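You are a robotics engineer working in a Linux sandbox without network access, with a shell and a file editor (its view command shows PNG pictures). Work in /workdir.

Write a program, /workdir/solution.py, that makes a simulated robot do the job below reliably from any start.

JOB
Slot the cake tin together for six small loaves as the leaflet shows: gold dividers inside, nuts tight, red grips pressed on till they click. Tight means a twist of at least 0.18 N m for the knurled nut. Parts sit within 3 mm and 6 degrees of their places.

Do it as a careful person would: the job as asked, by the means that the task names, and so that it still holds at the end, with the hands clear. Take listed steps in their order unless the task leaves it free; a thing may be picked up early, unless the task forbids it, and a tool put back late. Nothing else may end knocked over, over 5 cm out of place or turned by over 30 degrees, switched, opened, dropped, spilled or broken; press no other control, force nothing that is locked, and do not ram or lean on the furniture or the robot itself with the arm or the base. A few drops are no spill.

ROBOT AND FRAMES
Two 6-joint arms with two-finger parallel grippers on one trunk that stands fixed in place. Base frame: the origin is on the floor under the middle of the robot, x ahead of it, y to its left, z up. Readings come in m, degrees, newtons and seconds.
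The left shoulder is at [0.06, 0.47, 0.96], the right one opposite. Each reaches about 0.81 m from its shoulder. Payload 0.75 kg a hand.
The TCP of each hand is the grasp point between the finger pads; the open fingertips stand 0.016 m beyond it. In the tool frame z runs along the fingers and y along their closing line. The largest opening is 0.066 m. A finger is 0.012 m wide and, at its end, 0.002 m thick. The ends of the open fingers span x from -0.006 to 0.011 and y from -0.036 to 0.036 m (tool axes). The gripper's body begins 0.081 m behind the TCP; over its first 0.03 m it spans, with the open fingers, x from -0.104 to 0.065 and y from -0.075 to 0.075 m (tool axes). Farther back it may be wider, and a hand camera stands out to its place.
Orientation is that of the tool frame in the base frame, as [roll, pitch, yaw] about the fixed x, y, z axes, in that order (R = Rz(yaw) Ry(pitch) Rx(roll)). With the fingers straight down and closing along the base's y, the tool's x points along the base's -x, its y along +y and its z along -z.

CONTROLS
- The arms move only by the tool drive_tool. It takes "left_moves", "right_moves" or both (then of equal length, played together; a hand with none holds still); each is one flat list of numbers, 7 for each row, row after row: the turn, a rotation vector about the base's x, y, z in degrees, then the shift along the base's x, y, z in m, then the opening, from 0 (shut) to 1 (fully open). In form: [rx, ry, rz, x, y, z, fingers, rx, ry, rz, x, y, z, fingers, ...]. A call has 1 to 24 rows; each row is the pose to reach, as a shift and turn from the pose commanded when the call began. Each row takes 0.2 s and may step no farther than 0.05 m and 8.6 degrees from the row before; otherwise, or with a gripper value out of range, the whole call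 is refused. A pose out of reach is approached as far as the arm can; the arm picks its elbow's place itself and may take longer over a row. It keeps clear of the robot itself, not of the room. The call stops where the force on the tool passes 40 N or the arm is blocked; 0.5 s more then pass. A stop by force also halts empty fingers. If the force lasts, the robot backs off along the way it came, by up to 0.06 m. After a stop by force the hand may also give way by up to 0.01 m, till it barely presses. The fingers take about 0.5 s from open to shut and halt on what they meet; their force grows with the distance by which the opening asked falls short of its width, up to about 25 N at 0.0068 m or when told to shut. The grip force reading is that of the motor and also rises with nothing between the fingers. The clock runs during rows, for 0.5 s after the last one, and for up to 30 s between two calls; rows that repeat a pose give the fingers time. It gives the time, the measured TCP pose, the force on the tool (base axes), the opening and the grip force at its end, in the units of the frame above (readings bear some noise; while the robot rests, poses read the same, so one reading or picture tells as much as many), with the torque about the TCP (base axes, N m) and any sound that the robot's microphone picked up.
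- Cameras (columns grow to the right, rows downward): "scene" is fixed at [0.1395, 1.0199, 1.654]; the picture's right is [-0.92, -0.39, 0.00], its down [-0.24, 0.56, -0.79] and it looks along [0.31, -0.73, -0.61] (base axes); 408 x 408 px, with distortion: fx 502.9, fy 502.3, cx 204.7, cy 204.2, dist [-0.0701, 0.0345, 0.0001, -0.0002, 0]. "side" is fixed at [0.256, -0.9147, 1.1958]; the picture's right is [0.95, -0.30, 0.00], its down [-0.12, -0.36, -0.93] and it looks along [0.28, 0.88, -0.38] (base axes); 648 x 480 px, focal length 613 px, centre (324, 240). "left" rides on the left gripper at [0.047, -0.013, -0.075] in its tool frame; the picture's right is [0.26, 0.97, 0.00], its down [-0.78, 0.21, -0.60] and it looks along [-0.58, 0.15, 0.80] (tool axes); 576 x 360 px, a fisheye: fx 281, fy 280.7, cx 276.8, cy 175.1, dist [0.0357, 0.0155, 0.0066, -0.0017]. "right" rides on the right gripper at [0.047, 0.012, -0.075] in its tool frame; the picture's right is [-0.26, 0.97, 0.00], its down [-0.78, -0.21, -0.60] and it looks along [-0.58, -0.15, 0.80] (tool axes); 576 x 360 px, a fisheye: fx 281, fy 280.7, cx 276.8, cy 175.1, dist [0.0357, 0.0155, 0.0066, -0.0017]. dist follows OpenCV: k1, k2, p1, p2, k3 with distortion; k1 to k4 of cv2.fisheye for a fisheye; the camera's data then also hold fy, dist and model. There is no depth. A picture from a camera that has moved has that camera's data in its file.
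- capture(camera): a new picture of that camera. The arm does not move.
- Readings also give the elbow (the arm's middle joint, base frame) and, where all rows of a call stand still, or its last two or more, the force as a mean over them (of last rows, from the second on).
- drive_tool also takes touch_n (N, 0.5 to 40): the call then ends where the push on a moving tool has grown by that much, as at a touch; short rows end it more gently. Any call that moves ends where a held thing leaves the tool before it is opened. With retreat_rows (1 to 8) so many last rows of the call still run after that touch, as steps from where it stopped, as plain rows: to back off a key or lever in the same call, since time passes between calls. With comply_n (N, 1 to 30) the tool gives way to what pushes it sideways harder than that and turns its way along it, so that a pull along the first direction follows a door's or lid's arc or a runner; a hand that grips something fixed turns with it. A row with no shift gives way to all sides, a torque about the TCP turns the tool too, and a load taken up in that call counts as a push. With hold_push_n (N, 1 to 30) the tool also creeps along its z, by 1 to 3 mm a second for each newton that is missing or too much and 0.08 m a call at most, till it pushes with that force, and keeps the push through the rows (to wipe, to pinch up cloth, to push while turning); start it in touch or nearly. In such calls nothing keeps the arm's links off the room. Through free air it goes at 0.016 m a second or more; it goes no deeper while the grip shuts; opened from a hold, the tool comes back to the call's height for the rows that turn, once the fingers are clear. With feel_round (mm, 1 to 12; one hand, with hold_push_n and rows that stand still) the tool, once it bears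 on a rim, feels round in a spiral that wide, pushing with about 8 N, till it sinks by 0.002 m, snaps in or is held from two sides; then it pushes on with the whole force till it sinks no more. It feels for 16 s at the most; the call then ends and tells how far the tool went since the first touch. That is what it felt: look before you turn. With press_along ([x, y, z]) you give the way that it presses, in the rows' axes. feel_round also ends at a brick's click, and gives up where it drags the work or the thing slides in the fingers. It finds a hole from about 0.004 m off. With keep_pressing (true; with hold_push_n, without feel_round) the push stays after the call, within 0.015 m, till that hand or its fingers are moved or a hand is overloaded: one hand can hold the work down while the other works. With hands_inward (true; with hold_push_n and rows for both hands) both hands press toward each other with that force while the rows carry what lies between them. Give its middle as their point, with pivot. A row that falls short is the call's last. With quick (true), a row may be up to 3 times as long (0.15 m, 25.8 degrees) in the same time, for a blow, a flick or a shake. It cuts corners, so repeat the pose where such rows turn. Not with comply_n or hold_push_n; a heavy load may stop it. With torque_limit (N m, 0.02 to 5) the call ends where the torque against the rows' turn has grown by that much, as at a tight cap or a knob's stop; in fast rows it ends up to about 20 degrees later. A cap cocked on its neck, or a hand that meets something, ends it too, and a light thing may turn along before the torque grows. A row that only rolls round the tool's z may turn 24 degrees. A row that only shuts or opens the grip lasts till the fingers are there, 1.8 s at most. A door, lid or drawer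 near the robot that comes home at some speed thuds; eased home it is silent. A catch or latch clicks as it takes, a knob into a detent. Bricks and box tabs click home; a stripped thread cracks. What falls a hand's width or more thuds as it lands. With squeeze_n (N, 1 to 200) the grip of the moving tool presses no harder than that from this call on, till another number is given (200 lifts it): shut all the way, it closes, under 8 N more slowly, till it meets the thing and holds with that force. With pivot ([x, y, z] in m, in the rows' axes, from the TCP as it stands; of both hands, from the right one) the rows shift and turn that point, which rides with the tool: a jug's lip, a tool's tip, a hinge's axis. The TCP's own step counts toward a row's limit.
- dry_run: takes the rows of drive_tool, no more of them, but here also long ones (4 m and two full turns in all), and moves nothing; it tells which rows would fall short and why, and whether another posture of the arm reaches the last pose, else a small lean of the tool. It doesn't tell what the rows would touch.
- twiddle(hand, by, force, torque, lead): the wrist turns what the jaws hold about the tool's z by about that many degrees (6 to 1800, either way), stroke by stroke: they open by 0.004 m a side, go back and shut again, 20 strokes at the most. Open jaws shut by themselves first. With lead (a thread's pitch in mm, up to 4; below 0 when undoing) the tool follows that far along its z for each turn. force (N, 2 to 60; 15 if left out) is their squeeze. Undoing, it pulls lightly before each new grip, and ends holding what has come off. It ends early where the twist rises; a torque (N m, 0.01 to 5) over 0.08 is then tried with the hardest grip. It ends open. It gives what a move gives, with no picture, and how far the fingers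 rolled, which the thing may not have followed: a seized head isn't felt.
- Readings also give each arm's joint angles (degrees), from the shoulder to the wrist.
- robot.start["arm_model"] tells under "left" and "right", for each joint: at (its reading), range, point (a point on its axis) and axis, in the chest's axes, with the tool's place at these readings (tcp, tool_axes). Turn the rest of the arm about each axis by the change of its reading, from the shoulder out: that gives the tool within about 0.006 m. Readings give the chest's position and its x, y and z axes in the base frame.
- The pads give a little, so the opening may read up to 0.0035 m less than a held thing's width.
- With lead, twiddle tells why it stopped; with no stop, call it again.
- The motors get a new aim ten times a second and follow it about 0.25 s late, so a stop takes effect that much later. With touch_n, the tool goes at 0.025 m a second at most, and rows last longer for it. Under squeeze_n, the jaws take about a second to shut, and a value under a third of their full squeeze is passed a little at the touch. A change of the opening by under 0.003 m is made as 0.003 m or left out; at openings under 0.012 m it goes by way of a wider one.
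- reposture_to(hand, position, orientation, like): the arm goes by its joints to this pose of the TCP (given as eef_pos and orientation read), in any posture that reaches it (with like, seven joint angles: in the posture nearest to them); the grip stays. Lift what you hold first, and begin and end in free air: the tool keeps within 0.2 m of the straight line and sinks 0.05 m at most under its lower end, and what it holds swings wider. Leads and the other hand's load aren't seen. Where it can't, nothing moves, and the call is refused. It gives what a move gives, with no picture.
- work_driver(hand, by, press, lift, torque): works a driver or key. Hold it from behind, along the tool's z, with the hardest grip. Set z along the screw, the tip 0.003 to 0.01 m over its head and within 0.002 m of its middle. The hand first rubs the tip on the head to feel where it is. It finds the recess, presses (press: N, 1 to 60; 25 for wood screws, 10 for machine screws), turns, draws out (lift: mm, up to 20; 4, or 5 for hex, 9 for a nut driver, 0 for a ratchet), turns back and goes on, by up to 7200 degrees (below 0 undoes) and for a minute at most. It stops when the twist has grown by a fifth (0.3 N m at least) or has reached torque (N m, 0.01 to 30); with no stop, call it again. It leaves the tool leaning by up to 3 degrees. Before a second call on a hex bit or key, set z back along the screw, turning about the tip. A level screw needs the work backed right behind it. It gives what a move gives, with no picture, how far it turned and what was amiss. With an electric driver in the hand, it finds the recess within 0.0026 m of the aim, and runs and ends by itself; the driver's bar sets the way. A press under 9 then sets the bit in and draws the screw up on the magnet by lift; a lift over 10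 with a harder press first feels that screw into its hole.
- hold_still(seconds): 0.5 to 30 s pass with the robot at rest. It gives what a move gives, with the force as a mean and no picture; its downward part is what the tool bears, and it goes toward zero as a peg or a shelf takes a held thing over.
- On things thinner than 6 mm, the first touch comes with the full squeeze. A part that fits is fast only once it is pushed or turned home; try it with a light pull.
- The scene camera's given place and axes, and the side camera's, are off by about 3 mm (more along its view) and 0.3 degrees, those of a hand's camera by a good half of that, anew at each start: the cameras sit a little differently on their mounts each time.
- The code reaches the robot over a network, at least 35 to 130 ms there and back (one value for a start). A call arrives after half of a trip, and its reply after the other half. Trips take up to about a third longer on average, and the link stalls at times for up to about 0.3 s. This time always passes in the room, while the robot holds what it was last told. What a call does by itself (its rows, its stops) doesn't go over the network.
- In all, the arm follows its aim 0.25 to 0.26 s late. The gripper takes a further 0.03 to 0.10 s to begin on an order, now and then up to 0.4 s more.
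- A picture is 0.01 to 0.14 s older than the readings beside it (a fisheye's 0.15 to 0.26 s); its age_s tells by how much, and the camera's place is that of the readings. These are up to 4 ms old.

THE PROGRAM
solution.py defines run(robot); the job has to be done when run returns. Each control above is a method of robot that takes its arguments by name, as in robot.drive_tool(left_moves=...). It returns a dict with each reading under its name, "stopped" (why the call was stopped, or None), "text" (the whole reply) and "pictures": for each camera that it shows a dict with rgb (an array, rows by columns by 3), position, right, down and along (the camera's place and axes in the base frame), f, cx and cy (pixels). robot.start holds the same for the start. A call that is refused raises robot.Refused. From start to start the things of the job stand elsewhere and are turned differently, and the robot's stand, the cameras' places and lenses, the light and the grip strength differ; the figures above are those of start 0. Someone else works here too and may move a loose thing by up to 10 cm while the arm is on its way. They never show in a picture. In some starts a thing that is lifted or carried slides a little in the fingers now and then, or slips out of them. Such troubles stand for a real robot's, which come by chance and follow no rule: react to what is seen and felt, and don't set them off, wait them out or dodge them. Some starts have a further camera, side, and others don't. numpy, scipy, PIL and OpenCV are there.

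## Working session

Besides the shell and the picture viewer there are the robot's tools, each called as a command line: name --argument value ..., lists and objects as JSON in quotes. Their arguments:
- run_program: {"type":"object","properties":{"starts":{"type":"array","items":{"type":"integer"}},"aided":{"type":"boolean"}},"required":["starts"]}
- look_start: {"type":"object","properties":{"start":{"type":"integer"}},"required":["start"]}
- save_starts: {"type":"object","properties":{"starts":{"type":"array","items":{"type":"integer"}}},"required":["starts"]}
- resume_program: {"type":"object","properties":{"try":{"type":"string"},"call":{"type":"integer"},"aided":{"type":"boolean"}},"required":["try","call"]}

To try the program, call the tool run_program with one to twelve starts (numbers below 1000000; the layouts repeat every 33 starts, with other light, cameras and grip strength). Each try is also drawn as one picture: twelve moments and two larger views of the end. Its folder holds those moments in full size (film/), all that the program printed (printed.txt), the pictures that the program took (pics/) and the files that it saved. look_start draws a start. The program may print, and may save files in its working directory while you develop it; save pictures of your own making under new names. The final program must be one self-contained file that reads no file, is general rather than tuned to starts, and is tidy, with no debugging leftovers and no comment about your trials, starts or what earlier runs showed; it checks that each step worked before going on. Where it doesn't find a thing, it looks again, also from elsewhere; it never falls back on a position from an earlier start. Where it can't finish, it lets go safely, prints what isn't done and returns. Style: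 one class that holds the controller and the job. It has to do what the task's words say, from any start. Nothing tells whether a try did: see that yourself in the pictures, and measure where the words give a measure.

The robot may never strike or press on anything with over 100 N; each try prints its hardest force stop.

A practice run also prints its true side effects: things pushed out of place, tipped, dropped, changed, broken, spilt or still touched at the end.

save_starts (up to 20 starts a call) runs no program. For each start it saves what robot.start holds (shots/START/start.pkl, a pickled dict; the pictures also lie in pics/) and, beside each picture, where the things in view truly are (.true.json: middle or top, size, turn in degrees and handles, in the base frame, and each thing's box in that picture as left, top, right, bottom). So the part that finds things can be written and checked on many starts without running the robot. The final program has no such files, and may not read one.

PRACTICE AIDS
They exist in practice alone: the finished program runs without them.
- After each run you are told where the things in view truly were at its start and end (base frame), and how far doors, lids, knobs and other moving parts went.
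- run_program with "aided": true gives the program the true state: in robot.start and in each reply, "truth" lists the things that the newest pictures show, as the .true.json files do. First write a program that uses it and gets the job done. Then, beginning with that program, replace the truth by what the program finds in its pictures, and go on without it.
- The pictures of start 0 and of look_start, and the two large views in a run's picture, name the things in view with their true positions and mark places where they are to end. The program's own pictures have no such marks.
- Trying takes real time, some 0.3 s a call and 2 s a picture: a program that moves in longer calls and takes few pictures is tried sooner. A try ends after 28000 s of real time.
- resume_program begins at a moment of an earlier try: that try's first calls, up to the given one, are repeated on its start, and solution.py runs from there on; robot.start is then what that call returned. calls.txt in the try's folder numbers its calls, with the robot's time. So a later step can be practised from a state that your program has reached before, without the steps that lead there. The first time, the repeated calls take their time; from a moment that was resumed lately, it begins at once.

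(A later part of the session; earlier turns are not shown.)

```bash
cd /workdir && cat mk.sh && cat devwrap.py
```

```text
#!/bin/bash
# mk.sh script.py -> dev solution ; mk.sh -> final solution
cd /workdir
if [ -n "$1" ]; then cat p[1-4]_*.py devwrap.py $1 > solution.py; else cat p[1-5]_*.py > solution.py; fi
python -m pyflakes solution.py 2>/dev/null | head; python -c "import ast;ast.parse(open('/workdir/solution.py').read())"; wc -l solution.py


# ---- dev only
import pickle, glob, os
np.set_printoptions(precision=1, suppress=True, linewidth=200)
class Proxy:
    def __init__(self, robot): self.r=robot; self.start=robot.start; self.n=0; self.truth=robot.start.get('truth') or []; self.clock=robot.start.get('clock',0); self.last=None; self.log=[]
    def __getattr__(self, name):
        def call(**k):
            r=getattr(self.r,name)(**k); self.n+=1; self.last=name
            if r.get('truth') and name=='capture': self.truth=r['truth']
            self.clock=r.get('clock',self.clock)
            if name!='capture': self.reply=r
            if r.get('stopped') and 'torque grew' not in r['stopped']: print('   [stop] %.0fs'%self.clock, r['stopped'][11:75])
            if 'sound' in r.get('text','').lower() or 'hear' in r.get('text','').lower(): print('   [sound] %.0fs'%self.clock,{k:v for k,v in r.items() if not k.startswith(('left','right','text','truth','pict','chest'))})
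            return r
        return call
TRUE={'floor plate':('tin floor plate',),'small stand':('small wall stand',),'large stand':('large wall stand',),'wall':('side wall','end wall','middle divider','cross divider'),'nut':('knurled nut',),'grip':('tin grip',)}
class Dev(TinFitter):
    def err(self,node):
        F=world(node); c=apply(F,(0,0,{'wall':0.035,'floor plate':0.042,'small stand':0.014,'large stand':0.014}.get(node.name,0)))
        T=[t for t in self.robot.truth if t['name'] in TRUE[node.name]]
        if not T: return '?'
        t=min(T,key=lambda t:length(t['centre']-c)); per=np.pi/2 if node.name=='floor plate' else np.pi
        return '%s y%.1f t%d'%((c-t['centre'])/MM,wrap(yaw_of(F)-t['yaw']*DEG,per)/DEG,t['tilt'])
    def look(self,*arms):
        r=TinFitter.look(self,*arms)
        if VERBOSE>1 or r.total<0.5: print('   look %d %s %.2f n%d strain %.1f'%(self.robot.n,''.join(a.side[0] for a in arms),r.total,r.count.sum(),r.strain),' '.join('%d'%(100*s) if c>8 else '-' for s,c in zip(r.share,r.count)))
        if KEEP: self.robot.log.append(dict(n=self.robot.n,views=[(v.shot,world(v.node),v.free>0.5,v.solids) for v in r.views],bodies=[(world(b),b.name,b.shape) for b in self.bodies],truth=self.robot.truth))
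        return r
    def say(self,*a): print('%4.0fs #%d'%(self.robot.clock,self.robot.n),*a)
    def report(self,what,r):
        r=self.robot.reply
        a=self.left; print('  ',what,a.hand.local[:3,3]/MM,np.round(r['left_ft_force']))
    def lower(self,arm,goal,stage=12*MM):
        left=TinFitter.lower(self,arm,goal,stage)
        if VERBOSE and arm.held is not None and arm.held.name!='wall': self.say('  lower left %.1f'%(left/MM),(arm.hand.local-goal)[:2,3]/MM,'Fz',self.robot.reply[arm.side+'_ft_force'][2])
        return left
    def screw(self,nut,angle,fast=False,**k):
        z=nut.local[2,3]; r=TinFitter.screw(self,nut,angle,fast,**k); A=self.left
        self.tw=getattr(self,'tw',[])+['%.1f'%((z-NUT_SEAT)/MM) if fast else '%d:%d/%d%s'%(A.joints[5]/DEG,15.5/DEG*(A.aim-A.bias-A.joints)[5],100*r['left_wrist_torque'][2],'S'*bool(r['stopped']))]; return r
    def tighten(self,nut):
        t=TinFitter.tighten(self,nut); A=self.left
        if VERBOSE: self.say('  ',*self.tw,'| z %.1f twist %.2f'%((nut.local[2,3]-NUT_SEAT)/MM,t),'walk',(apply(A.hand.local,A.ahead*X)-A.axis)/MM,'gap %.1f'%(A.gap/MM))
        self.tw=[]; return t
    def see_held(self,arm,*w):
        TinFitter.see_held(self,arm,*w)
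        if VERBOSE>1 or VERBOSE and arm.held.name=='grip': self.say(' held',self.err(arm.held),'| plate',self.err(self.plate),'| pad',(step_of(arm.pad.local)-np.r_[PAD,0,0,0])/spread(1,1))
    def lower_wall(self,arm,wall,seat):
        left=TinFitter.lower_wall(self,arm,wall,seat); self.say(' lowered left %.1f'%(left/MM),'F',np.array(self.robot.reply[arm.side+'_ft_force'])); return left
    def seat_error(self,wall,seat,*arms):
        e=TinFitter.seat_error(self,wall,seat,*arms); self.say(' seat err %.1f'%(e/MM),step_of(inverse(seat)@wall.local)/spread(1,1),'true',self.err(wall),'| plate',self.err(self.plate)); return e
    def close_on(self,goals,width,squeeze=200):
        ok=TinFitter.close_on(self,goals,width,squeeze)
        if VERBOSE>1 or not ok: self.say(' close',ok,[(a.side[0],'%.1f'%(a.gap/MM),(a.hand.local-g)[:3,3]/MM) for a,g in goals])
        return ok
    def slide_stand(self,arm,stand,wall,shift):
        b=stand.local; TinFitter.slide_stand(self,arm,stand,wall,shift); self.say('slid',stand.name,shift/MM,'got',(stand.local-b)[:2,3]/MM,'%.1f'%(wrap(yaw_of(stand.local)-yaw_of(b))/DEG),self.err(wall))
    def turn_tin(self,goal,*a):
        TinFitter.turn_tin(self,goal,*a); self.say('turned',goal[:2,3]/MM,'%.0f'%(yaw_of(goal)/DEG),'off',(self.plate.local-goal)[:2,3]/MM,'%.1f'%(wrap(yaw_of(self.plate.local)-yaw_of(goal))/DEG),self.err(self.plate),self.nut_angles())
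    def move_part(self,part):
        self.say('move',part.name,world(part)[:3,3]/MM,self.err(part)); ok=TinFitter.move_part(self,part); self.say(' moved',ok,[(world(p)[:3,3]/MM,self.err(p)) for p in self.loose[-1:]]); return ok
    def nut_angles(self):
        T=self.robot.truth; P=[t for t in T if 'plate' in t['name']]; out=[]
        for c in self.corners:
            N=[t for t in T if 'nut' in t['name'] and c.nut and length(t['centre']-world(c.nut)[:3,3])<0.015]
            out.append('%d@%d'%((N[0]['yaw']-P[0]['yaw'])%360,1000*N[0]['centre'][2]) if N and P else '-')
        return out
    def fit_nut_on(self,c):
        TinFitter.fit_nut_on(self,c); self.say('nut',c.tight,self.nut_angles(),self.err(self.plate))
    def grid(self):
        T=self.robot.truth; P=[t for t in T if 'plate' in t['name']]; W=[t for t in T if t['name'] in TRUE['wall'] and length(t['centre']-self.plate.local[:3,3])<0.13]
        if not P: return '?'
        L=(np.array([t['centre'] for t in W])-P[0]['centre'])@self.plate.local[:3,:3]; seats=np.array([(0,r,-0.0032) for r in LONG_ROWS]+[(r,0,-0.0032) for r in CROSS_ROWS])
        D=np.array([l-seats[length(seats-l).argmin()] for l in L])/MM
        return 'grid %s max %.1f'%(D.mean(0),length(D).max())
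    def checkpoint(self,index):
        if self.robot.last!='drive_tool': self.fingers(self.left.opening,self.left)
        state={k:v for k,v in self.__dict__.items() if k!='robot'}
        pickle.dump((index,state,self.robot.n),open('ck_%.2f.pkl'%self.robot.clock,'wb'))
        print('== checkpoint %d call %d t=%.0f'%(index,self.robot.n,self.robot.clock))
def run(robot):
    proxy=Proxy(robot); index=0
    if robot.start.get('clock',0)<1: job=Dev(proxy)
    else:
        f=max(glob.glob('/workdir/runs/*/ck_%.2f.pkl'%robot.start['clock']),key=os.path.getmtime)
        index,state,proxy.n=pickle.load(open(f,'rb')); job=Dev.__new__(Dev); job.__dict__.update(state); job.robot=proxy; job.readings=robot.start; job.take_weight(job.arms)
        for a in job.arms: a.bias=getattr(a,'bias',np.zeros(6))
        for n in job.bodies+job.loose: n.shape=next(k for k in (PLATE,LONG_WALL,CROSS_WALL,SMALL_STAND,LARGE_STAND,NUT,TAKEN_NUT,GRIP) if k.lines.shape==n.shape.lines.shape and k.boxes.shape==n.shape.boxes.shape)
    try: script(job,index)
    except Exception as e:
        pickle.dump((index,{k:v for k,v in job.__dict__.items() if k!='robot'},proxy.n),open('ck_9999.pkl','wb'))
        import traceback; print('CRASH',repr(e),'/'.join('%s:%d'%(f.name,f.lineno) for f in traceback.extract_tb(e.__traceback__)[1:]))
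    finally:
        if KEEP: pickle.dump(proxy.log,open('log.pkl','wb'))
        print('end calls',proxy.n,'t',proxy.clock)
```

```bash
cd /workdir && cat p1_geo.py p3_parts.py p3_q_loose.py
```

```text
"""Slots the cake tin together: walls, dividers, nuts and grips."""
import time
from itertools import product
from types import SimpleNamespace as Record

import cv2
import numpy as np
from scipy.linalg import block_diag
from scipy.ndimage import maximum_filter, maximum_filter1d, uniform_filter1d
from scipy.spatial import ConvexHull
from scipy.spatial.transform import Rotation

MM = 0.001
DEG = np.pi / 180
X, Y, Z = np.eye(3)


# ---------------------------------------------------------------- geometry

def turn(vector):
    """Rotation matrix of a rotation vector."""
    return cv2.Rodrigues(np.asarray(vector, float))[0]


def turn_of(matrix):
    """Rotation vector of a rotation matrix or a pose."""
    return Rotation.from_matrix(matrix[:3, :3]).as_rotvec()


def pose(place=(0, 0, 0), axes=np.eye(3)):
    result = np.eye(4)
    result[:3, :3], result[:3, 3] = axes[:3, :3], place
    return result


def flat(x, y, z, yaw=0.0):
    return pose((x, y, z), turn(yaw * Z))


def nudge(step):
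    """Pose of a small step: three shifts, then three turns."""
    return pose(step[:3], turn(step[3:]))


def step_of(frame):
    return np.r_[frame[:3, 3], turn_of(frame)]


def inverse(frame):
    return pose(-frame[:3, :3].T @ frame[:3, 3], frame[:3, :3].T)


def apply(frame, points):
    return np.asarray(points, float) @ frame[:3, :3].T + frame[:3, 3]


def shifted(frame, shift):
    return pose(frame[:3, 3] + shift, frame)


def yaw_of(frame):
    return np.arctan2(frame[1, 0], frame[0, 0])


def facing(frame, heading):
    """The frame or its half turn about z, whichever has its x nearer to the heading."""
    return frame if np.cos(yaw_of(frame) - heading) > 0 else frame @ flat(0, 0, 0, np.pi)


def wrap(angle, period=2 * np.pi):
    return (angle + period / 2) % period - period / 2


def length(vector):
    return np.linalg.norm(vector, axis=-1)


def unit(vector):
    return vector / (length(vector)[..., None] + 1e-12)


def angle_between(a, b):
    return np.arccos(np.clip(unit(a) @ unit(b), -1, 1))


def spread(shift_mm, turn_deg):
    """Standard deviations of a step, each given once or for the three axes."""
    return np.r_[np.broadcast_to(shift_mm, 3) * MM, np.broadcast_to(turn_deg, 3) * DEG]


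def circle(radius, count=12):
    angles = np.arange(count) * 2 * np.pi / count
    return radius * np.c_[np.cos(angles), np.sin(angles)]


def box_corners(low, high):
    return np.array([(x, y, z) for x in (low[0], high[0]) for y in (low[1], high[1]) for z in (low[2], high[2])])


def rpy_axes(angles):
    return Rotation.from_euler("xyz", angles, degrees=True).as_matrix()


def hand_axes(heading, lean=0.0, roll=0.0):
    """Fingers down, leaning towards the heading, then rolled about themselves."""
    return turn(heading * Z) @ turn(-lean * Y) @ np.diag([-1.0, 1, -1]) @ turn(roll * Z)


# --------------------------------------------------------------- the parts

TABLE = 0.74
PLATE_HALF, PLATE_THICK, WALL_FOOT = 0.12, 2.5 * MM, 3.8 * MM
STUD_AT, STUD_TOP, STUD_RADIUS = (0.099, 0.099), 0.084, 3 * MM
PEG_AT, PEG_HIGH = 0.108, 18 * MM
WALL_HALF, WALL_HIGH = 0.114, 0.07
LONG_ROWS, CROSS_ROWS = (-0.09, 0.0, 0.09), (-0.09, -0.03, 0.03, 0.09)
SLOT_HALF, SLOT_DEEP, SLOT_MOUTH = 1.5 * MM, 0.035, 3 * MM
BOARD_THICK = 8 * MM
NUT_SEAT = 0.0813
SWEEP = 0.177  # room that the plate needs to turn


def wall_shape(slots, upward):
    """A wall along x, standing on its origin."""
    half, gap = MM * Y, SLOT_HALF + SLOT_MOUTH
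    cut, whole, out = (WALL_HIGH, 0, Z) if upward else (0, WALL_HIGH, -Z)
    root = cut - out[2] * SLOT_DEEP
    lines = [line((-WALL_HALF + MM, 0, whole), (WALL_HALF - MM, 0, whole), half, -out, 0.5 if upward else 1)]
    lines += [line((end * WALL_HALF, 0, MM), (end * WALL_HALF, 0, WALL_HIGH - MM), half, end * X) for end in (-1, 1)]
    for slot in slots:
        lines.append(line((slot, 0, root + out[2] * MM), (slot, 0, cut - out[2] * 4 * MM), half, strip=SLOT_HALF * X))
    boxes = [((-WALL_HALF, -MM, min(root, whole)), (WALL_HALF, MM, max(root, whole)))]
    ends = [-WALL_HALF - SLOT_HALF, *slots, WALL_HALF + SLOT_HALF]
    for a, b in zip(ends, ends[1:]):
        lines.append(line((a + gap, 0, cut), (b - gap, 0, cut), half, out, 1 if upward else 0.5))
        boxes.append(((a + SLOT_HALF, -MM, min(root, cut)), (b - SLOT_HALF, MM, max(root, cut))))
    return make_shape(lines, boxes)


def wall_seat(row, crossing):
    """The place of a wall on the plate."""
    return flat(row, 0, WALL_FOOT, 90 * DEG) if crossing else flat(0, row, WALL_FOOT)


def plate_shape():
    """The floor plate, on the table under its origin; the side walls run along x."""
    slab = (-PLATE_HALF, -PLATE_HALF, 0), (PLATE_HALF, PLATE_HALF, PLATE_THICK)
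    lines, boxes = sheet_rim(*slab, 2, warmth=1), [slab]
    for x in (-PEG_AT, PEG_AT):
        for y in LONG_ROWS:
            for side in (-3.5 * MM, 3.5 * MM):
                peg = (x - 4 * MM, y + side - 2 * MM, PLATE_THICK), (x + 4 * MM, y + side + 2 * MM, PEG_HIGH)
                boxes.append(peg)
    rods = [(i * STUD_AT[0], j * STUD_AT[1], 4 * MM, STUD_TOP - MM, STUD_RADIUS, 1.0) for i in (-1, 1) for j in (-1, 1)]
    return make_shape(lines, boxes, rods)


def stand_shape(half, rows, clip_at):
    """A stand, on the table under its origin, with clips for walls that run along x."""
    board = (-half[0], -half[1], 0), (half[0], half[1], BOARD_THICK)
    lines, boxes = sheet_rim(*board, 2, trust=0.7), [board]
    for y in rows:
        for x in (-clip_at, clip_at):
            boxes.append(((x - 8 * MM, y - 5 * MM, BOARD_THICK), (x + 8 * MM, y + 5 * MM, 0.028)))
    return make_shape(lines, boxes)


LONG_WALL, CROSS_WALL = wall_shape(CROSS_ROWS, True), wall_shape(LONG_ROWS, False)
PLATE = plate_shape()
SMALL_ROWS, LARGE_ROWS = (0.02, 0.075, 0.13), (-0.09, -0.03, 0.03, 0.09)
SMALL_STAND, LARGE_STAND = stand_shape((0.135, 0.16), SMALL_ROWS, 0.06), stand_shape((0.16, 0.135), LARGE_ROWS, 0.05)


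def off_board(frame, shape, place):
    """How far a place lies outside the outline of a stand's board or the plate, and the way out in its axes."""
    local = apply(inverse(frame), place)[:2]
    beyond = np.abs(local) - shape.boxes[0, 1, :2]
    return length(beyond) if beyond.min() > 0 else beyond.max(), np.sign(local) * (beyond == beyond.max())


def seen_colours(views, points, solids):
    """The logarithms of the colours that each view shows at some points; not a number where it can't see them."""
    colours = []
    for view in views:
        camera = world(view.node)
        pixels = project(view.shot, apply(inverse(camera), points))
        seen = (in_picture(view.shot, pixels) & (pick_up(view.free, pixels[None])[0] > 0.99)
                & ~hidden(camera[:3, 3], points, solids + view.solids))
        colours.append(np.where(seen[:, None], np.log(pick_up(view.smooth, pixels[None])[0] + 10), np.nan))
    return np.array(colours)


def peg_darkness(views, frame, solids):
    """How much darker than the plate beside them the two middle pairs of pegs look, if the plate lies so."""
    found = []
    for x in (-PEG_AT, PEG_AT):
        pegs = [(x, y * MM, z * MM) for y in (-3.5, 3.5) for z in (4, 8, 12)]
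        beside = [(x - np.sign(x) * 4 * MM, y * MM, PLATE_THICK) for y in (-45, -35, -25, 25, 35, 45)]
        for light in seen_colours(views, apply(frame, pegs + beside), solids).mean(2):
            if not np.isnan(light).any():
                found.append(np.median(light[6:]) - np.sort(light[:6])[:2].mean())
    return found


def goldness(views, walls, solids):
    """For each wall, how much yellower than the others it looks."""
    face = np.array([(x * MM, 0, z * MM) for x in (-102, -75, -45, -15, 15, 45, 75, 102) for z in (45, 53, 61)])
    total = np.zeros(len(walls))
    for view in views:
        sights = np.array([unit(apply(inverse(world(wall)), world(view.node)[:3, 3]))[1] for wall in walls])
        points = np.vstack([apply(world(wall), face + np.sign(side) * MM * Y) for wall, side in zip(walls, sights)])
        colours = seen_colours([view], points, solids)[0]
        yellow = np.ma.masked_invalid(colours[:, 0] - colours[:, 2]).reshape(len(walls), -1)
        plain = (yellow.count(1) > 5) & (np.abs(sights) > 0.15)
        if plain.sum() > 1:
            yellow = np.ma.median(yellow[plain], 1)
            total[plain] += yellow - yellow.mean()
    return total


# ---------------------------------------------------------- nuts and grips

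NUT_RADIUS, NUT_HALF = 13.4 * MM, 7.5 * MM
GRIP_HALF, GRIP_ROOT = MM * np.array([22, 8, 11.5]), 2.7 * MM
NUT_START, NUT_HOLD, NUT_OPENING, PITCH = 0.0875, 0.013, 0.043, 1 * MM
STROKE, LIGHT_SQUEEZE, TIGHT_TWIST, WRIST_FRICTION = 163 * DEG, 10, 0.235, 0.03
SEARCH_LOW, SEARCH_HIGH = (0.2, -0.3), (0.75, 0.72)


def nut_shape(on_wood):
    """A nut around its middle, with the face that shows towards z: seen from afar on the wood, or from close by."""
    if on_wood:
        rim, hole = ring(NUT_HALF * Z, NUT_RADIUS, 0, 28), ring(NUT_HALF * Z, 2.9 * MM, 0, 10, trust=0.7)
        rim[:, 13] = 1
    else:
        face = (NUT_HALF - MM) * Z
        rim, hole = ring(face, 13.1 * MM, 0, 28, trust=0.6), ring(face, 3.25 * MM, 0, 16, trust=1.5)
    core = np.array([0.68 * NUT_RADIUS, 0.68 * NUT_RADIUS, rim[0, 2]])
    shape = make_shape([rim, hole], [(-core, core)])
    shape.points = np.vstack([rim[:, :3], rim[::2, :3] * (1, 1, -1)])
    return shape


def grip_shape():
    """A grip around its middle, along x, with its slot open towards -z."""
    x, y, z = GRIP_HALF
    lines = box_edges(-GRIP_HALF + 0.2 * MM, GRIP_HALF - 0.2 * MM, spacing=2.5 * MM)
    boxes = [((-x, -y, GRIP_ROOT), (x, y, z))]
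    for side in (-1, 1):
        lines.append(line((-x, side * y, GRIP_ROOT), (x, side * y, GRIP_ROOT), np.zeros(3), trust=1.5,
                          strip=0.6 * MM * Z, spacing=2.5 * MM))
        lines.append(line((-x, side * 2.7 * MM, -z), (x, side * 2.7 * MM, -z), np.zeros(3), spacing=2.5 * MM))
        boxes.append(np.sort([(-x, side * MM, -z), (x, side * y, GRIP_ROOT)], 0))
    return make_shape(lines, boxes)


NUT, TAKEN_NUT, GRIP = nut_shape(True), nut_shape(False), grip_shape()


def grip_seat(row):
    """The place of a grip on the plate."""
    return pose((0, row, WALL_FOOT + WALL_HIGH - GRIP_ROOT))


def spot_nuts(view, solids, low=SEARCH_LOW, high=SEARCH_HIGH):
    """Places where a view shows a dark hole in a grey disc, the likeliest first."""
    grid = table_grid(low, high, TABLE + 0.019, MM)
    pixels, seen = grid_pixels(view, grid, solids)
    logs = np.log(pick_up(view.smooth, pixels, 255) + 10)
    light, cool = cv2.GaussianBlur(logs.mean(2), (0, 0), 0.8), logs[..., 2] - logs[..., 0]
    around = np.zeros((17, 17), np.uint8)
    around[tuple(np.round(circle(7.5, 24) + 8).astype(int).T)] = 1
    hole = np.where(seen, cv2.erode(light, around) - light, 0)
    spots = np.argwhere((hole > 0.04) & (hole == cv2.dilate(hole, np.ones((11, 11), np.uint8))))
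    if not len(spots):
        return []
    inner, outer = (pick_up(cool, spots[:, None, ::-1] + circle(radius)) for radius in (8, 20))
    merit = np.sqrt(hole[tuple(spots.T)]) * (np.percentile(inner, 20, 1) - np.percentile(outer, 60, 1))
    return [pose(grid[tuple(spots[i])]) for i in np.argsort(-merit)[:8] if merit[i] > 0.004]


def redness(view):
    """How surely each pixel shows red plastic, from 0 to 1."""
    if view.red is None:
        logs = np.log(view.smooth + 8)
        red = logs[..., 0] - 2 * logs[..., 1] + logs[..., 2]
        view.red = np.clip((red - np.median(red) - 0.17) / 0.16, 0, 1) * (logs[..., 0] - logs[..., 1] > 0.3)
    return view.red


def spot_grips(view, solids, low=SEARCH_LOW, high=SEARCH_HIGH):
    """Level poses of the red patches in a view that are as large as a grip, along their length."""
    grid = table_grid(low, high, TABLE + 0.017, 2 * MM)
    pixels, seen = grid_pixels(view, grid, solids)
    count, labels = cv2.connectedComponents(((pick_up(redness(view), pixels) > 0.5) & seen).astype(np.uint8))
    found = []
    for label in np.flatnonzero(np.bincount(labels.ravel())[1:] * 4 > 300) + 1:
        points = grid[labels == label].astype(np.float32)
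        middle, size, angle = cv2.minAreaRect(points[:, :2] / MM)
        if max(size) < 110:
            found.append(flat(*np.multiply(middle, MM), points[0, 2], (angle + 90 * (size[1] > size[0])) * DEG))
    return found


def red_overlap(view, grip):
    """The pixels around a grip's outline that the picture's red agrees with, and those that it doesn't."""
    pixels = project(view.shot, apply(inverse(world(view.node)) @ grip, box_corners(-GRIP_HALF, GRIP_HALF)))
    if not in_picture(view.shot, pixels, -40).all():
        return 0.0, 0.0
    drawn = np.zeros(view.free.shape, np.uint8)
    cv2.fillConvexPoly(drawn, cv2.convexHull(np.round(pixels * 16).astype(np.int32)), 255, cv2.LINE_AA, 4)
    near = (cv2.dilate(drawn, np.ones((15, 15), np.uint8)) > 0) * view.free * (view.smooth[..., 0] > 0.4 * view.level)
    drawn, red = drawn / 255, redness(view)
    return np.sum(near * np.minimum(drawn, red)), np.sum(near * np.abs(drawn - red))


def dark_marks(view, grip):
    """How well the dark lines on a grip's faces agree with its groove and slot, from -1 to 1."""
    to_camera = inverse(world(view.node)) @ grip

    def darkness(middle, across, width):
        offsets = np.add.outer(np.linspace(-1, 1, 5) * MM, np.array([-1, 0, 1]) * width).ravel()
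        points = middle + offsets[:, None, None] * across + np.linspace(-16, 16, 9)[:, None] * MM * X
        pixels = project(view.shot, apply(to_camera, points))
        seen = (pick_up(view.free, pixels) > 0.99).all(0)
        if seen.sum() < 3:
            return 0.0
        light = np.log(pick_up(view.smooth, pixels).sum(2) + 20)[:, seen].mean(1).reshape(-1, 3)
        return np.clip(np.max(light[:, ::2].min(1) - light[:, 1]) / (25 * width), 0, 1)

    agreement = 0.0
    for normal in (Y, -Y, Z, -Z):
        face = normal * GRIP_HALF
        facing = np.clip(2 * unit(inverse(to_camera)[:3, 3] - face) @ normal - 0.6, 0, 1)
        if normal[1]:
            agreement += facing * (darkness(face + GRIP_ROOT * Z, Z, 2.5 * MM) - darkness(face - GRIP_ROOT * Z, Z, 2.5 * MM))
        else:
            agreement += facing * (0.5 - darkness(face, Y, 5 * MM)) * normal[2]
    return agreement


def slide_to(frame, eye, height):
    """The pose, slid along the line of sight to a height."""
    return pose(eye + (frame[:3, 3] - eye) * (height - eye[2]) / (frame[2, 3] - eye[2]), frame)


def fit_nut(views, spot, floors, edge, others):
    """The pose of a nut whose hole shows at a spot: flat on one of the floors, or leaning on an edge."""
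    eye, results = world(views[-1].node)[:3, 3], []
    rests = [(floor, 0) for floor in floors] + [(TABLE, lean * DEG) for lean in (22, 38) if edge is not None]
    for floor, lean in rests:
        face = pose(spot[:3, 3], turn((edge or 0) * Z) @ turn(lean * Y))
        face = slide_to(face, eye, floor + NUT_RADIUS * np.sin(lean) + 2 * NUT_HALF * np.cos(lean))
        node = make_node(face @ pose(-NUT_HALF * Z), None, NUT)
        doubt = spread((3, 3, 0.8), (2, 5, 0) if lean else (0.4, 0.4, 0))
        merit = fit(views, [node], [node], doubt, others, draws=400, rounds=3).total
        results.append(Record(frame=node.local, merit=merit, flat=not lean))
    return max(results, key=lambda result: result.merit + 0.05 * result.flat)


def fit_grip(views, spot, floors, edge, others):
    """The pose of a grip near a level spot, whichever way up it lies."""
    eye, results = world(views[-1].node)[:3, 3], []
    for quarter in range(4):
        node = make_node(shifted(spot, -4 * MM * Z))
        grip = make_node(pose(axes=turn(quarter * 90 * DEG * X)), node, GRIP)
        loose = fit(views, [grip], [node], spread((3, 3, 4), (10, 6, 6)), others, draws=1200, rounds=3)
        level, low = flat(*node.local[:3, 3], yaw_of(node.local)), apply(world(grip), GRIP.points)[:, 2].min()
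        frame = slide_to(world(grip), eye, level[2, 3] + TABLE - low) if low < TABLE + 9 * MM else world(grip)
        result = Record(frame=frame, merit=loose.total - 0.01 * loose.strain ** 2, flat=False)
        for height in np.add(floors, GRIP_HALF[2 - quarter % 2]):
            if abs(height - level[2, 3]) < 9 * MM and not result.flat:
                node.local = slide_to(level, eye, height)
                lying = fit(views, [grip], [node], spread((2, 2, 0.6), (0.4, 0.4, 3)), others, draws=300)
                if lying.total > (0.6 if edge is None else 0.85) * loose.total:
                    result = Record(frame=world(grip), merit=lying.total, flat=True)
        agree, differ = np.sum([red_overlap(view, result.frame) for view in views], 0)
        result.merit += 2 * (agree / (agree + differ + 1) - 0.8)
        result.merit += 0.3 * np.mean([dark_marks(view, result.frame) for view in views])
        results.append(result)
    return max(results, key=lambda result: result.merit)


def roll_cost(part, frame):
    """How badly it serves to let go of a nut or grip in this pose: nuts are wanted flat, grips on their slots."""
    tilt = angle_between(frame[:3, 2], Z) / DEG
    if part.name == "nut":
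        return np.interp(tilt, (0, 42, 50), (0, 2, 20))
    return np.interp(tilt, (0, 18, 30, 45, 90, 125, 145), (0, 1.5, 12, 12, 8, 10, 20))
```

```bash
cd /workdir && cat p3_r_hand.py p3_s_arm.py
```

```text
# ---------------------------------------------------------------- the hand

OPEN, TIP, PAD_X = 0.066, 0.016, 3 * MM
# One finger, in tool axes with y counted outwards from its pad: three edges that show, and three convex lumps.
FINGER_EDGES = MM * np.array([[(8, 0.3, 16), (-2.3, 0.3, 16)], [(-2.3, 0.3, 16), (-26.9, 7.2, -52)],
                              [(8.1, 0.7, 16), (18.8, 22.1, -35)]])
FINGER_LUMPS = [MM * np.array([(x, y, z) for x, z, *across in lump for y in across]) for lump in (
    [(8, 16, 0, 1), (-2.3, 16, 0, 1), (-27, -52, 7, 22), (19, -35, 5, 22), (-27, -62, 7, 25)],
    [(19, -36, 5, 25), (25, -43, 6, 25), (27, -50, 6, 25), (25, -58, 7, 25), (-25, -62, 7, 25)],
    [(19, -56, 7, 26), (19, -90, 9, 26), (-20, -56, 7, 26), (-20, -90, 9, 26)])]


BODY_LUMPS = [box_corners(*box) * MM for box in (((-104, -75, -125), (65, 75, -81)), ((30, -35, -110), (68, 35, -68)),
                                                 ((-50, -50, -230), (50, 50, -110)))]
FINGER_FACES, BODY_FACES = ([np.unique(ConvexHull(lump).equations.round(6), axis=0) for lump in lumps]
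                            for lumps in (FINGER_LUMPS, BODY_LUMPS))


def hand_points(tool, gap):
    """The corners of a hand."""
    fingers = np.vstack(FINGER_LUMPS) + gap / 2 * Y
    return apply(tool, np.vstack([fingers, fingers * (1, -1, 1), *BODY_LUMPS]))


HAND_BALLS = MM * np.array([(0, 50, -98, 36), (0, -50, -98, 36), (-70, 0, -115, 52), (40, 0, -98, 46), (0, 0, -130, 55),
                            (0, 0, -195, 50), (0, 35, -50, 34), (0, -35, -50, 34), (0, 0, -5, 42)])


def hands_gap(a, b):
    """The room between two hands, for tool poses or arrays of them."""
    a, b = (np.einsum("...ij,kj->...ki", tool[..., :3, :3], HAND_BALLS[:, :3]) + tool[..., None, :3, 3]
            for tool in (np.asarray(a), np.asarray(b)))
    return np.min(length(a[..., None, :] - b[..., None, :, :]) - np.add.outer(*[HAND_BALLS[:, 3]] * 2), (-2, -1))


def room(tool, gap, points, floor):
    """The least distance of a hand's fingers, and of its body, from these points and from the floor."""
    local = apply(inverse(tool), points)
    local = local[length(local + 0.08 * Z) < 0.2]
    folded = np.c_[local[:, 0], np.abs(local[:, 1]) - gap / 2, local[:, 2]]
    heights = hand_points(tool, gap)[:, 2] - floor
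    count = 8 * len(BODY_LUMPS)
    return [min(low.min(), *((spots @ faces[:, :3].T + faces[:, 3]).max(1).min(initial=1) for faces in lumps))
            for spots, lumps, low in ((folded, FINGER_FACES, heights[:-count] + 0.01), (local, BODY_FACES, heights[-count:]))]


def pinch(point, axes, depth):
    """The tool pose with these axes whose pads are centred on a point and reach so far below it."""
    corners = np.array([(8 * MM, 0, TIP), (-2.3 * MM, 0, TIP)]) @ axes.T
    back = (-depth - (corners[:, 2].min() - corners[:, 2].mean())) / axes[2, 2]
    return pose(point + axes[:, 2] * back - corners.mean(0), axes)


def finger_shape(gap):
    return make_shape([line(*(edge + gap / 2 * Y) * (1, side, 1), np.zeros(3), spacing=2 * MM)
                       for edge in FINGER_EDGES for side in (-1, 1)])


def finger_mask(shot, mount, gap):
    """The pixels of a hand camera that show the hand's own fingers or lie outside the lens."""
    rows, columns = shot["rgb"].shape[:2]
    grid = np.stack(np.meshgrid(np.arange(1, columns, 3), np.arange(1, rows, 3)), -1)
    sight = rays(shot, grid)
    covered = sight[:, 2] < np.cos(1.08)
    sight = sight @ mount[:3, :3].T
    for lump in FINGER_LUMPS:
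        for side in (-1, 1):
            faces = ConvexHull((lump + gap / 2 * Y) * (1, side, 1) - mount[:3, 3]).equations
            closing = sight @ faces[:, :3].T
            times = -faces[:, 3] / np.where(np.abs(closing) < 1e-9, 1e-9, closing)
            enter = np.where(closing < 0, times, 0).max(1)
            covered |= enter < np.where(closing >= 0, times, 1).min(1)
    mask = cv2.resize(covered.reshape(grid.shape[:2]).astype(np.uint8), (columns, rows), interpolation=cv2.INTER_NEAREST)
    return cv2.dilate(mask, cv2.getStructuringElement(cv2.MORPH_ELLIPSE, (11, 11)))


def find_mount(shot, gap, given):
    """The camera's true place on the hand, from a picture of its own open fingers."""
    node = make_node(given)
    fingers = make_node(np.eye(4), shape=finger_shape(gap))
    result = fit([make_view(shot, node)], [fingers], [node], spread((1.6, 1.6, 3), 0.15), draws=1000)
    return node.local if result.total > 0.3 else given

# ---------------------------------------------------------------- the arms

def arm_geometry(start, side):
    """Link lengths and joint ranges of an arm. Joints are counted as on the right arm, in radians."""
    model = start["arm_model"][side]
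    shoulder, elbow, wrist = (np.array(model["point"][i]) for i in (1, 3, 5))
    signs = np.array([-1, 1, 1, -1, 1, -1]) if side == "left" else np.ones(6)
    used = [0, 1, 3, 4, 5, 6]
    upper = elbow - shoulder
    at = np.array(model["at"])[used] * DEG
    outward = turn(signs[0] * at[0] * Z) @ X
    return Record(side=side, errors=np.zeros(30), shoulder=shoulder + start["chest position"], upper=length(upper), fore=length(wrist - elbow),
                  span=length(model["tcp"] - wrist), crook=np.arctan2(upper @ outward, upper[2]) - at[1],
                  limits=np.sort(np.array(model["range"])[used] * DEG * signs[:, None], 1))


def forward(arm, joints):
    """The tool's pose at these joint angles, with the elbow and the wrist."""
    waist = turn(joints[0] * Z)
    elbow = arm.shoulder + arm.upper * waist @ turn((joints[1] + arm.crook) * Y) @ Z
    forearm = waist @ turn((joints[1] + joints[2]) * Y)
    wrist = elbow + arm.fore * forearm @ Z
    axes = forearm @ turn(joints[3] * Z) @ turn(joints[4] * Y) @ turn(joints[5] * Z)
    return pose(wrist + arm.span * axes @ Z, axes), elbow, wrist


def stretch(arm, tool):
    """The distance from the shoulder to the wrist, as a share of the straight arm."""
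    return length(tool[:3, 3] - arm.span * tool[:3, 2] - arm.shoulder) / (arm.upper + arm.fore)


def backward(arm, tool):
    """The joint angles of a tool pose, with the elbow up and the wrist bent down."""
    wrist = tool[:3, 3] - arm.span * tool[:3, 2] - arm.shoulder
    bend = np.arccos(np.clip((wrist @ wrist - arm.upper ** 2 - arm.fore ** 2) / (2 * arm.upper * arm.fore), -1, 1))
    waist = np.arctan2(wrist[1], wrist[0])
    lift = (np.arctan2(np.hypot(*wrist[:2]), wrist[2]) - arm.crook
            - np.arctan2(arm.fore * np.sin(bend), arm.upper + arm.fore * np.cos(bend)))
    rest = (turn(waist * Z) @ turn((lift + bend + arm.crook) * Y)).T @ tool[:3, :3]
    return np.array([waist, lift, bend + arm.crook, np.arctan2(rest[1, 2], rest[0, 2]),
                     np.arccos(np.clip(rest[2, 2], -1, 1)), np.arctan2(rest[2, 1], -rest[2, 0])])


def jacobian(arm, joints):
    """How the tool shifts and turns, in base axes, with each joint."""
    tool, elbow, wrist = forward(arm, joints)
    pitch = turn(joints[0] * Z) @ Y
    forearm = unit(wrist - elbow)
    axes = np.array([Z, pitch, pitch, forearm, turn(joints[3] * forearm) @ pitch, tool[:3, 2]])
    points = np.array([arm.shoulder, arm.shoulder, elbow, wrist, wrist, wrist])
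    return np.vstack([np.cross(axes, tool[:3, 3] - points).T, axes.T])



def gravity_torques(arm, joints):
    """A rough figure for what the arm's own weight asks of each joint."""
    tool, elbow, wrist = forward(arm, joints)
    columns = jacobian(arm, joints)
    torques = np.zeros(6)
    for mass, centre, carried_by in ((0.8, (arm.shoulder + 2 * elbow) / 3, 2), (0.75, (elbow + wrist) / 2, 3),
                                     (0.8, apply(tool, (-0.015, 0, -0.12)), 6)):
        weight = -9.81 * mass * Z
        torques[:carried_by] += (np.r_[weight, np.cross(centre - tool[:3, 3], weight)] @ columns)[:carried_by]
    return torques


SOFTNESS = DEG * np.array([0.15, 0.12, 0.2, 0.5, 0.3, 6])


def lag_model(arm, joints):
    """How far each joint sags, and half the play within which its friction holds it."""
    torques = gravity_torques(arm, joints)
    return (SOFTNESS * (1, 1, 1, 1, 1, 0) * torques,
            DEG * (np.array([0.14, 0.05, 0.35, 0.15, 0.23, 0.1]) + np.array([0, 0.105, 0, 0, 0, 0]) * np.abs(torques)))


DRIFT = spread(0.6, 0.15)
# How far an arm may be off: joint zeros, joints' flex under load, shoulder's place, tool's place, and the rest.
ARM_DOUBT = np.r_[DEG * np.array([1.5, 0.6, 0.8, 3, 2, 2]), DEG * np.array([0, 0.2, 0.2, 0.2, 0.2, 0]),
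                  spread(3.5, (0.3, 0.3, 0)), spread(0.8, 0.3), DRIFT]


def true_pose(arm, joints, errors):
    """Where the tool really is at these readings."""
    zeros, flex, base, tool, drift = errors.reshape(5, 6)
    frame = forward(arm, joints + zeros + flex * gravity_torques(arm, joints))[0]
    return pose(arm.shoulder) @ nudge(base) @ pose(-arm.shoulder) @ frame @ nudge(tool + drift)


def joints_for(arm, goal):
    """The readings at which the tool really is at the goal."""
    zeros, flex, base, tool, drift = arm.errors.reshape(5, 6)
    frame = pose(arm.shoulder) @ inverse(nudge(base)) @ pose(-arm.shoulder) @ goal @ inverse(nudge(tool + drift))
    joints = backward(arm, frame) - zeros
    return joints - flex * gravity_torques(arm, joints)


EASY_REACH, FULL_REACH = 0.93, 0.972


def effort(arm, tool):
    """How awkward a pose is for an arm: 0 when easy, 1 at the limit of what it does precisely."""
    tool = shifted(tool, -arm.errors[12:15])
    joints = backward(arm, tool)
    return max(0, (stretch(arm, tool) - EASY_REACH) / (FULL_REACH - EASY_REACH), (35 - joints[4] / DEG) / 20,
               *(1.4 - np.minimum(joints - arm.limits[:, 0], arm.limits[:, 1] - joints) / (20 * DEG)))


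def within_reach(arm, tool):
    """The pose, drawn in towards the shoulder as far as needed."""
    wrist = tool[:3, 3] - arm.span * tool[:3, 2] - arm.shoulder - arm.errors[12:15]
    most = np.sqrt(max((FULL_REACH * (arm.upper + arm.fore)) ** 2 - wrist[2] ** 2, 0.01))
    return shifted(tool, wrist * (1, 1, 0) * min(0, most / length(wrist[:2]) - 1))


def bearing(arm, point):
    """The heading from an arm's shoulder to a point."""
    return np.arctan2(point[1] - arm.shoulder[1], point[0] - arm.shoulder[0])


def between(a, b, share):
    """The pose part of the way from one pose to another."""
    return pose(a[:3, 3] + share * (b[:3, 3] - a[:3, 3]), turn(share * turn_of(b @ inverse(a))) @ a[:3, :3])


def apart(a, b):
    """Distance and angle between two poses."""
    return length(a[:3, 3] - b[:3, 3]), length(turn_of(inverse(a) @ b))


HAND_BOXES = MM * np.array([[(-22, -75, -115), (22, 75, -81)], [(-104, -35, -150), (0, 35, -81)],
                            [(0, -30, -125), (65, 30, -81)], [(-35, -35, -215), (35, 35, -100)]])


def arm_solids(arm, joints, gap, tool=None):
    """Boxes that stand for an arm, with their poses."""
    read, elbow, wrist = forward(arm, joints)
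    fingers = [np.sort(np.array([(-x, gap / 2, low), (x * 0.8, gap / 2 + thick, high)]) * (1, side, 1), 0)
               for x, thick, low, high in MM * np.array([(9, 7, 0, 16), (17, 14, -20, 0), (27, 25, -81, -20)])
               for side in (-1, 1)]
    solids = [(read if tool is None else tool, np.vstack([HAND_BOXES, fingers]))]
    pitch = turn(joints[0] * Z) @ Y
    for a, b, half in ((arm.shoulder - 0.13 * Z, arm.shoulder, 0.07), (arm.shoulder, elbow, 0.05), (elbow, wrist, 0.04)):
        axes = np.column_stack([np.cross(pitch, unit(b - a)), pitch, unit(b - a)])
        solids.append((pose(a, axes), np.array([[(-half, -half, -0.03), (half, half, length(b - a) + 0.03)]])))
    return solids
```

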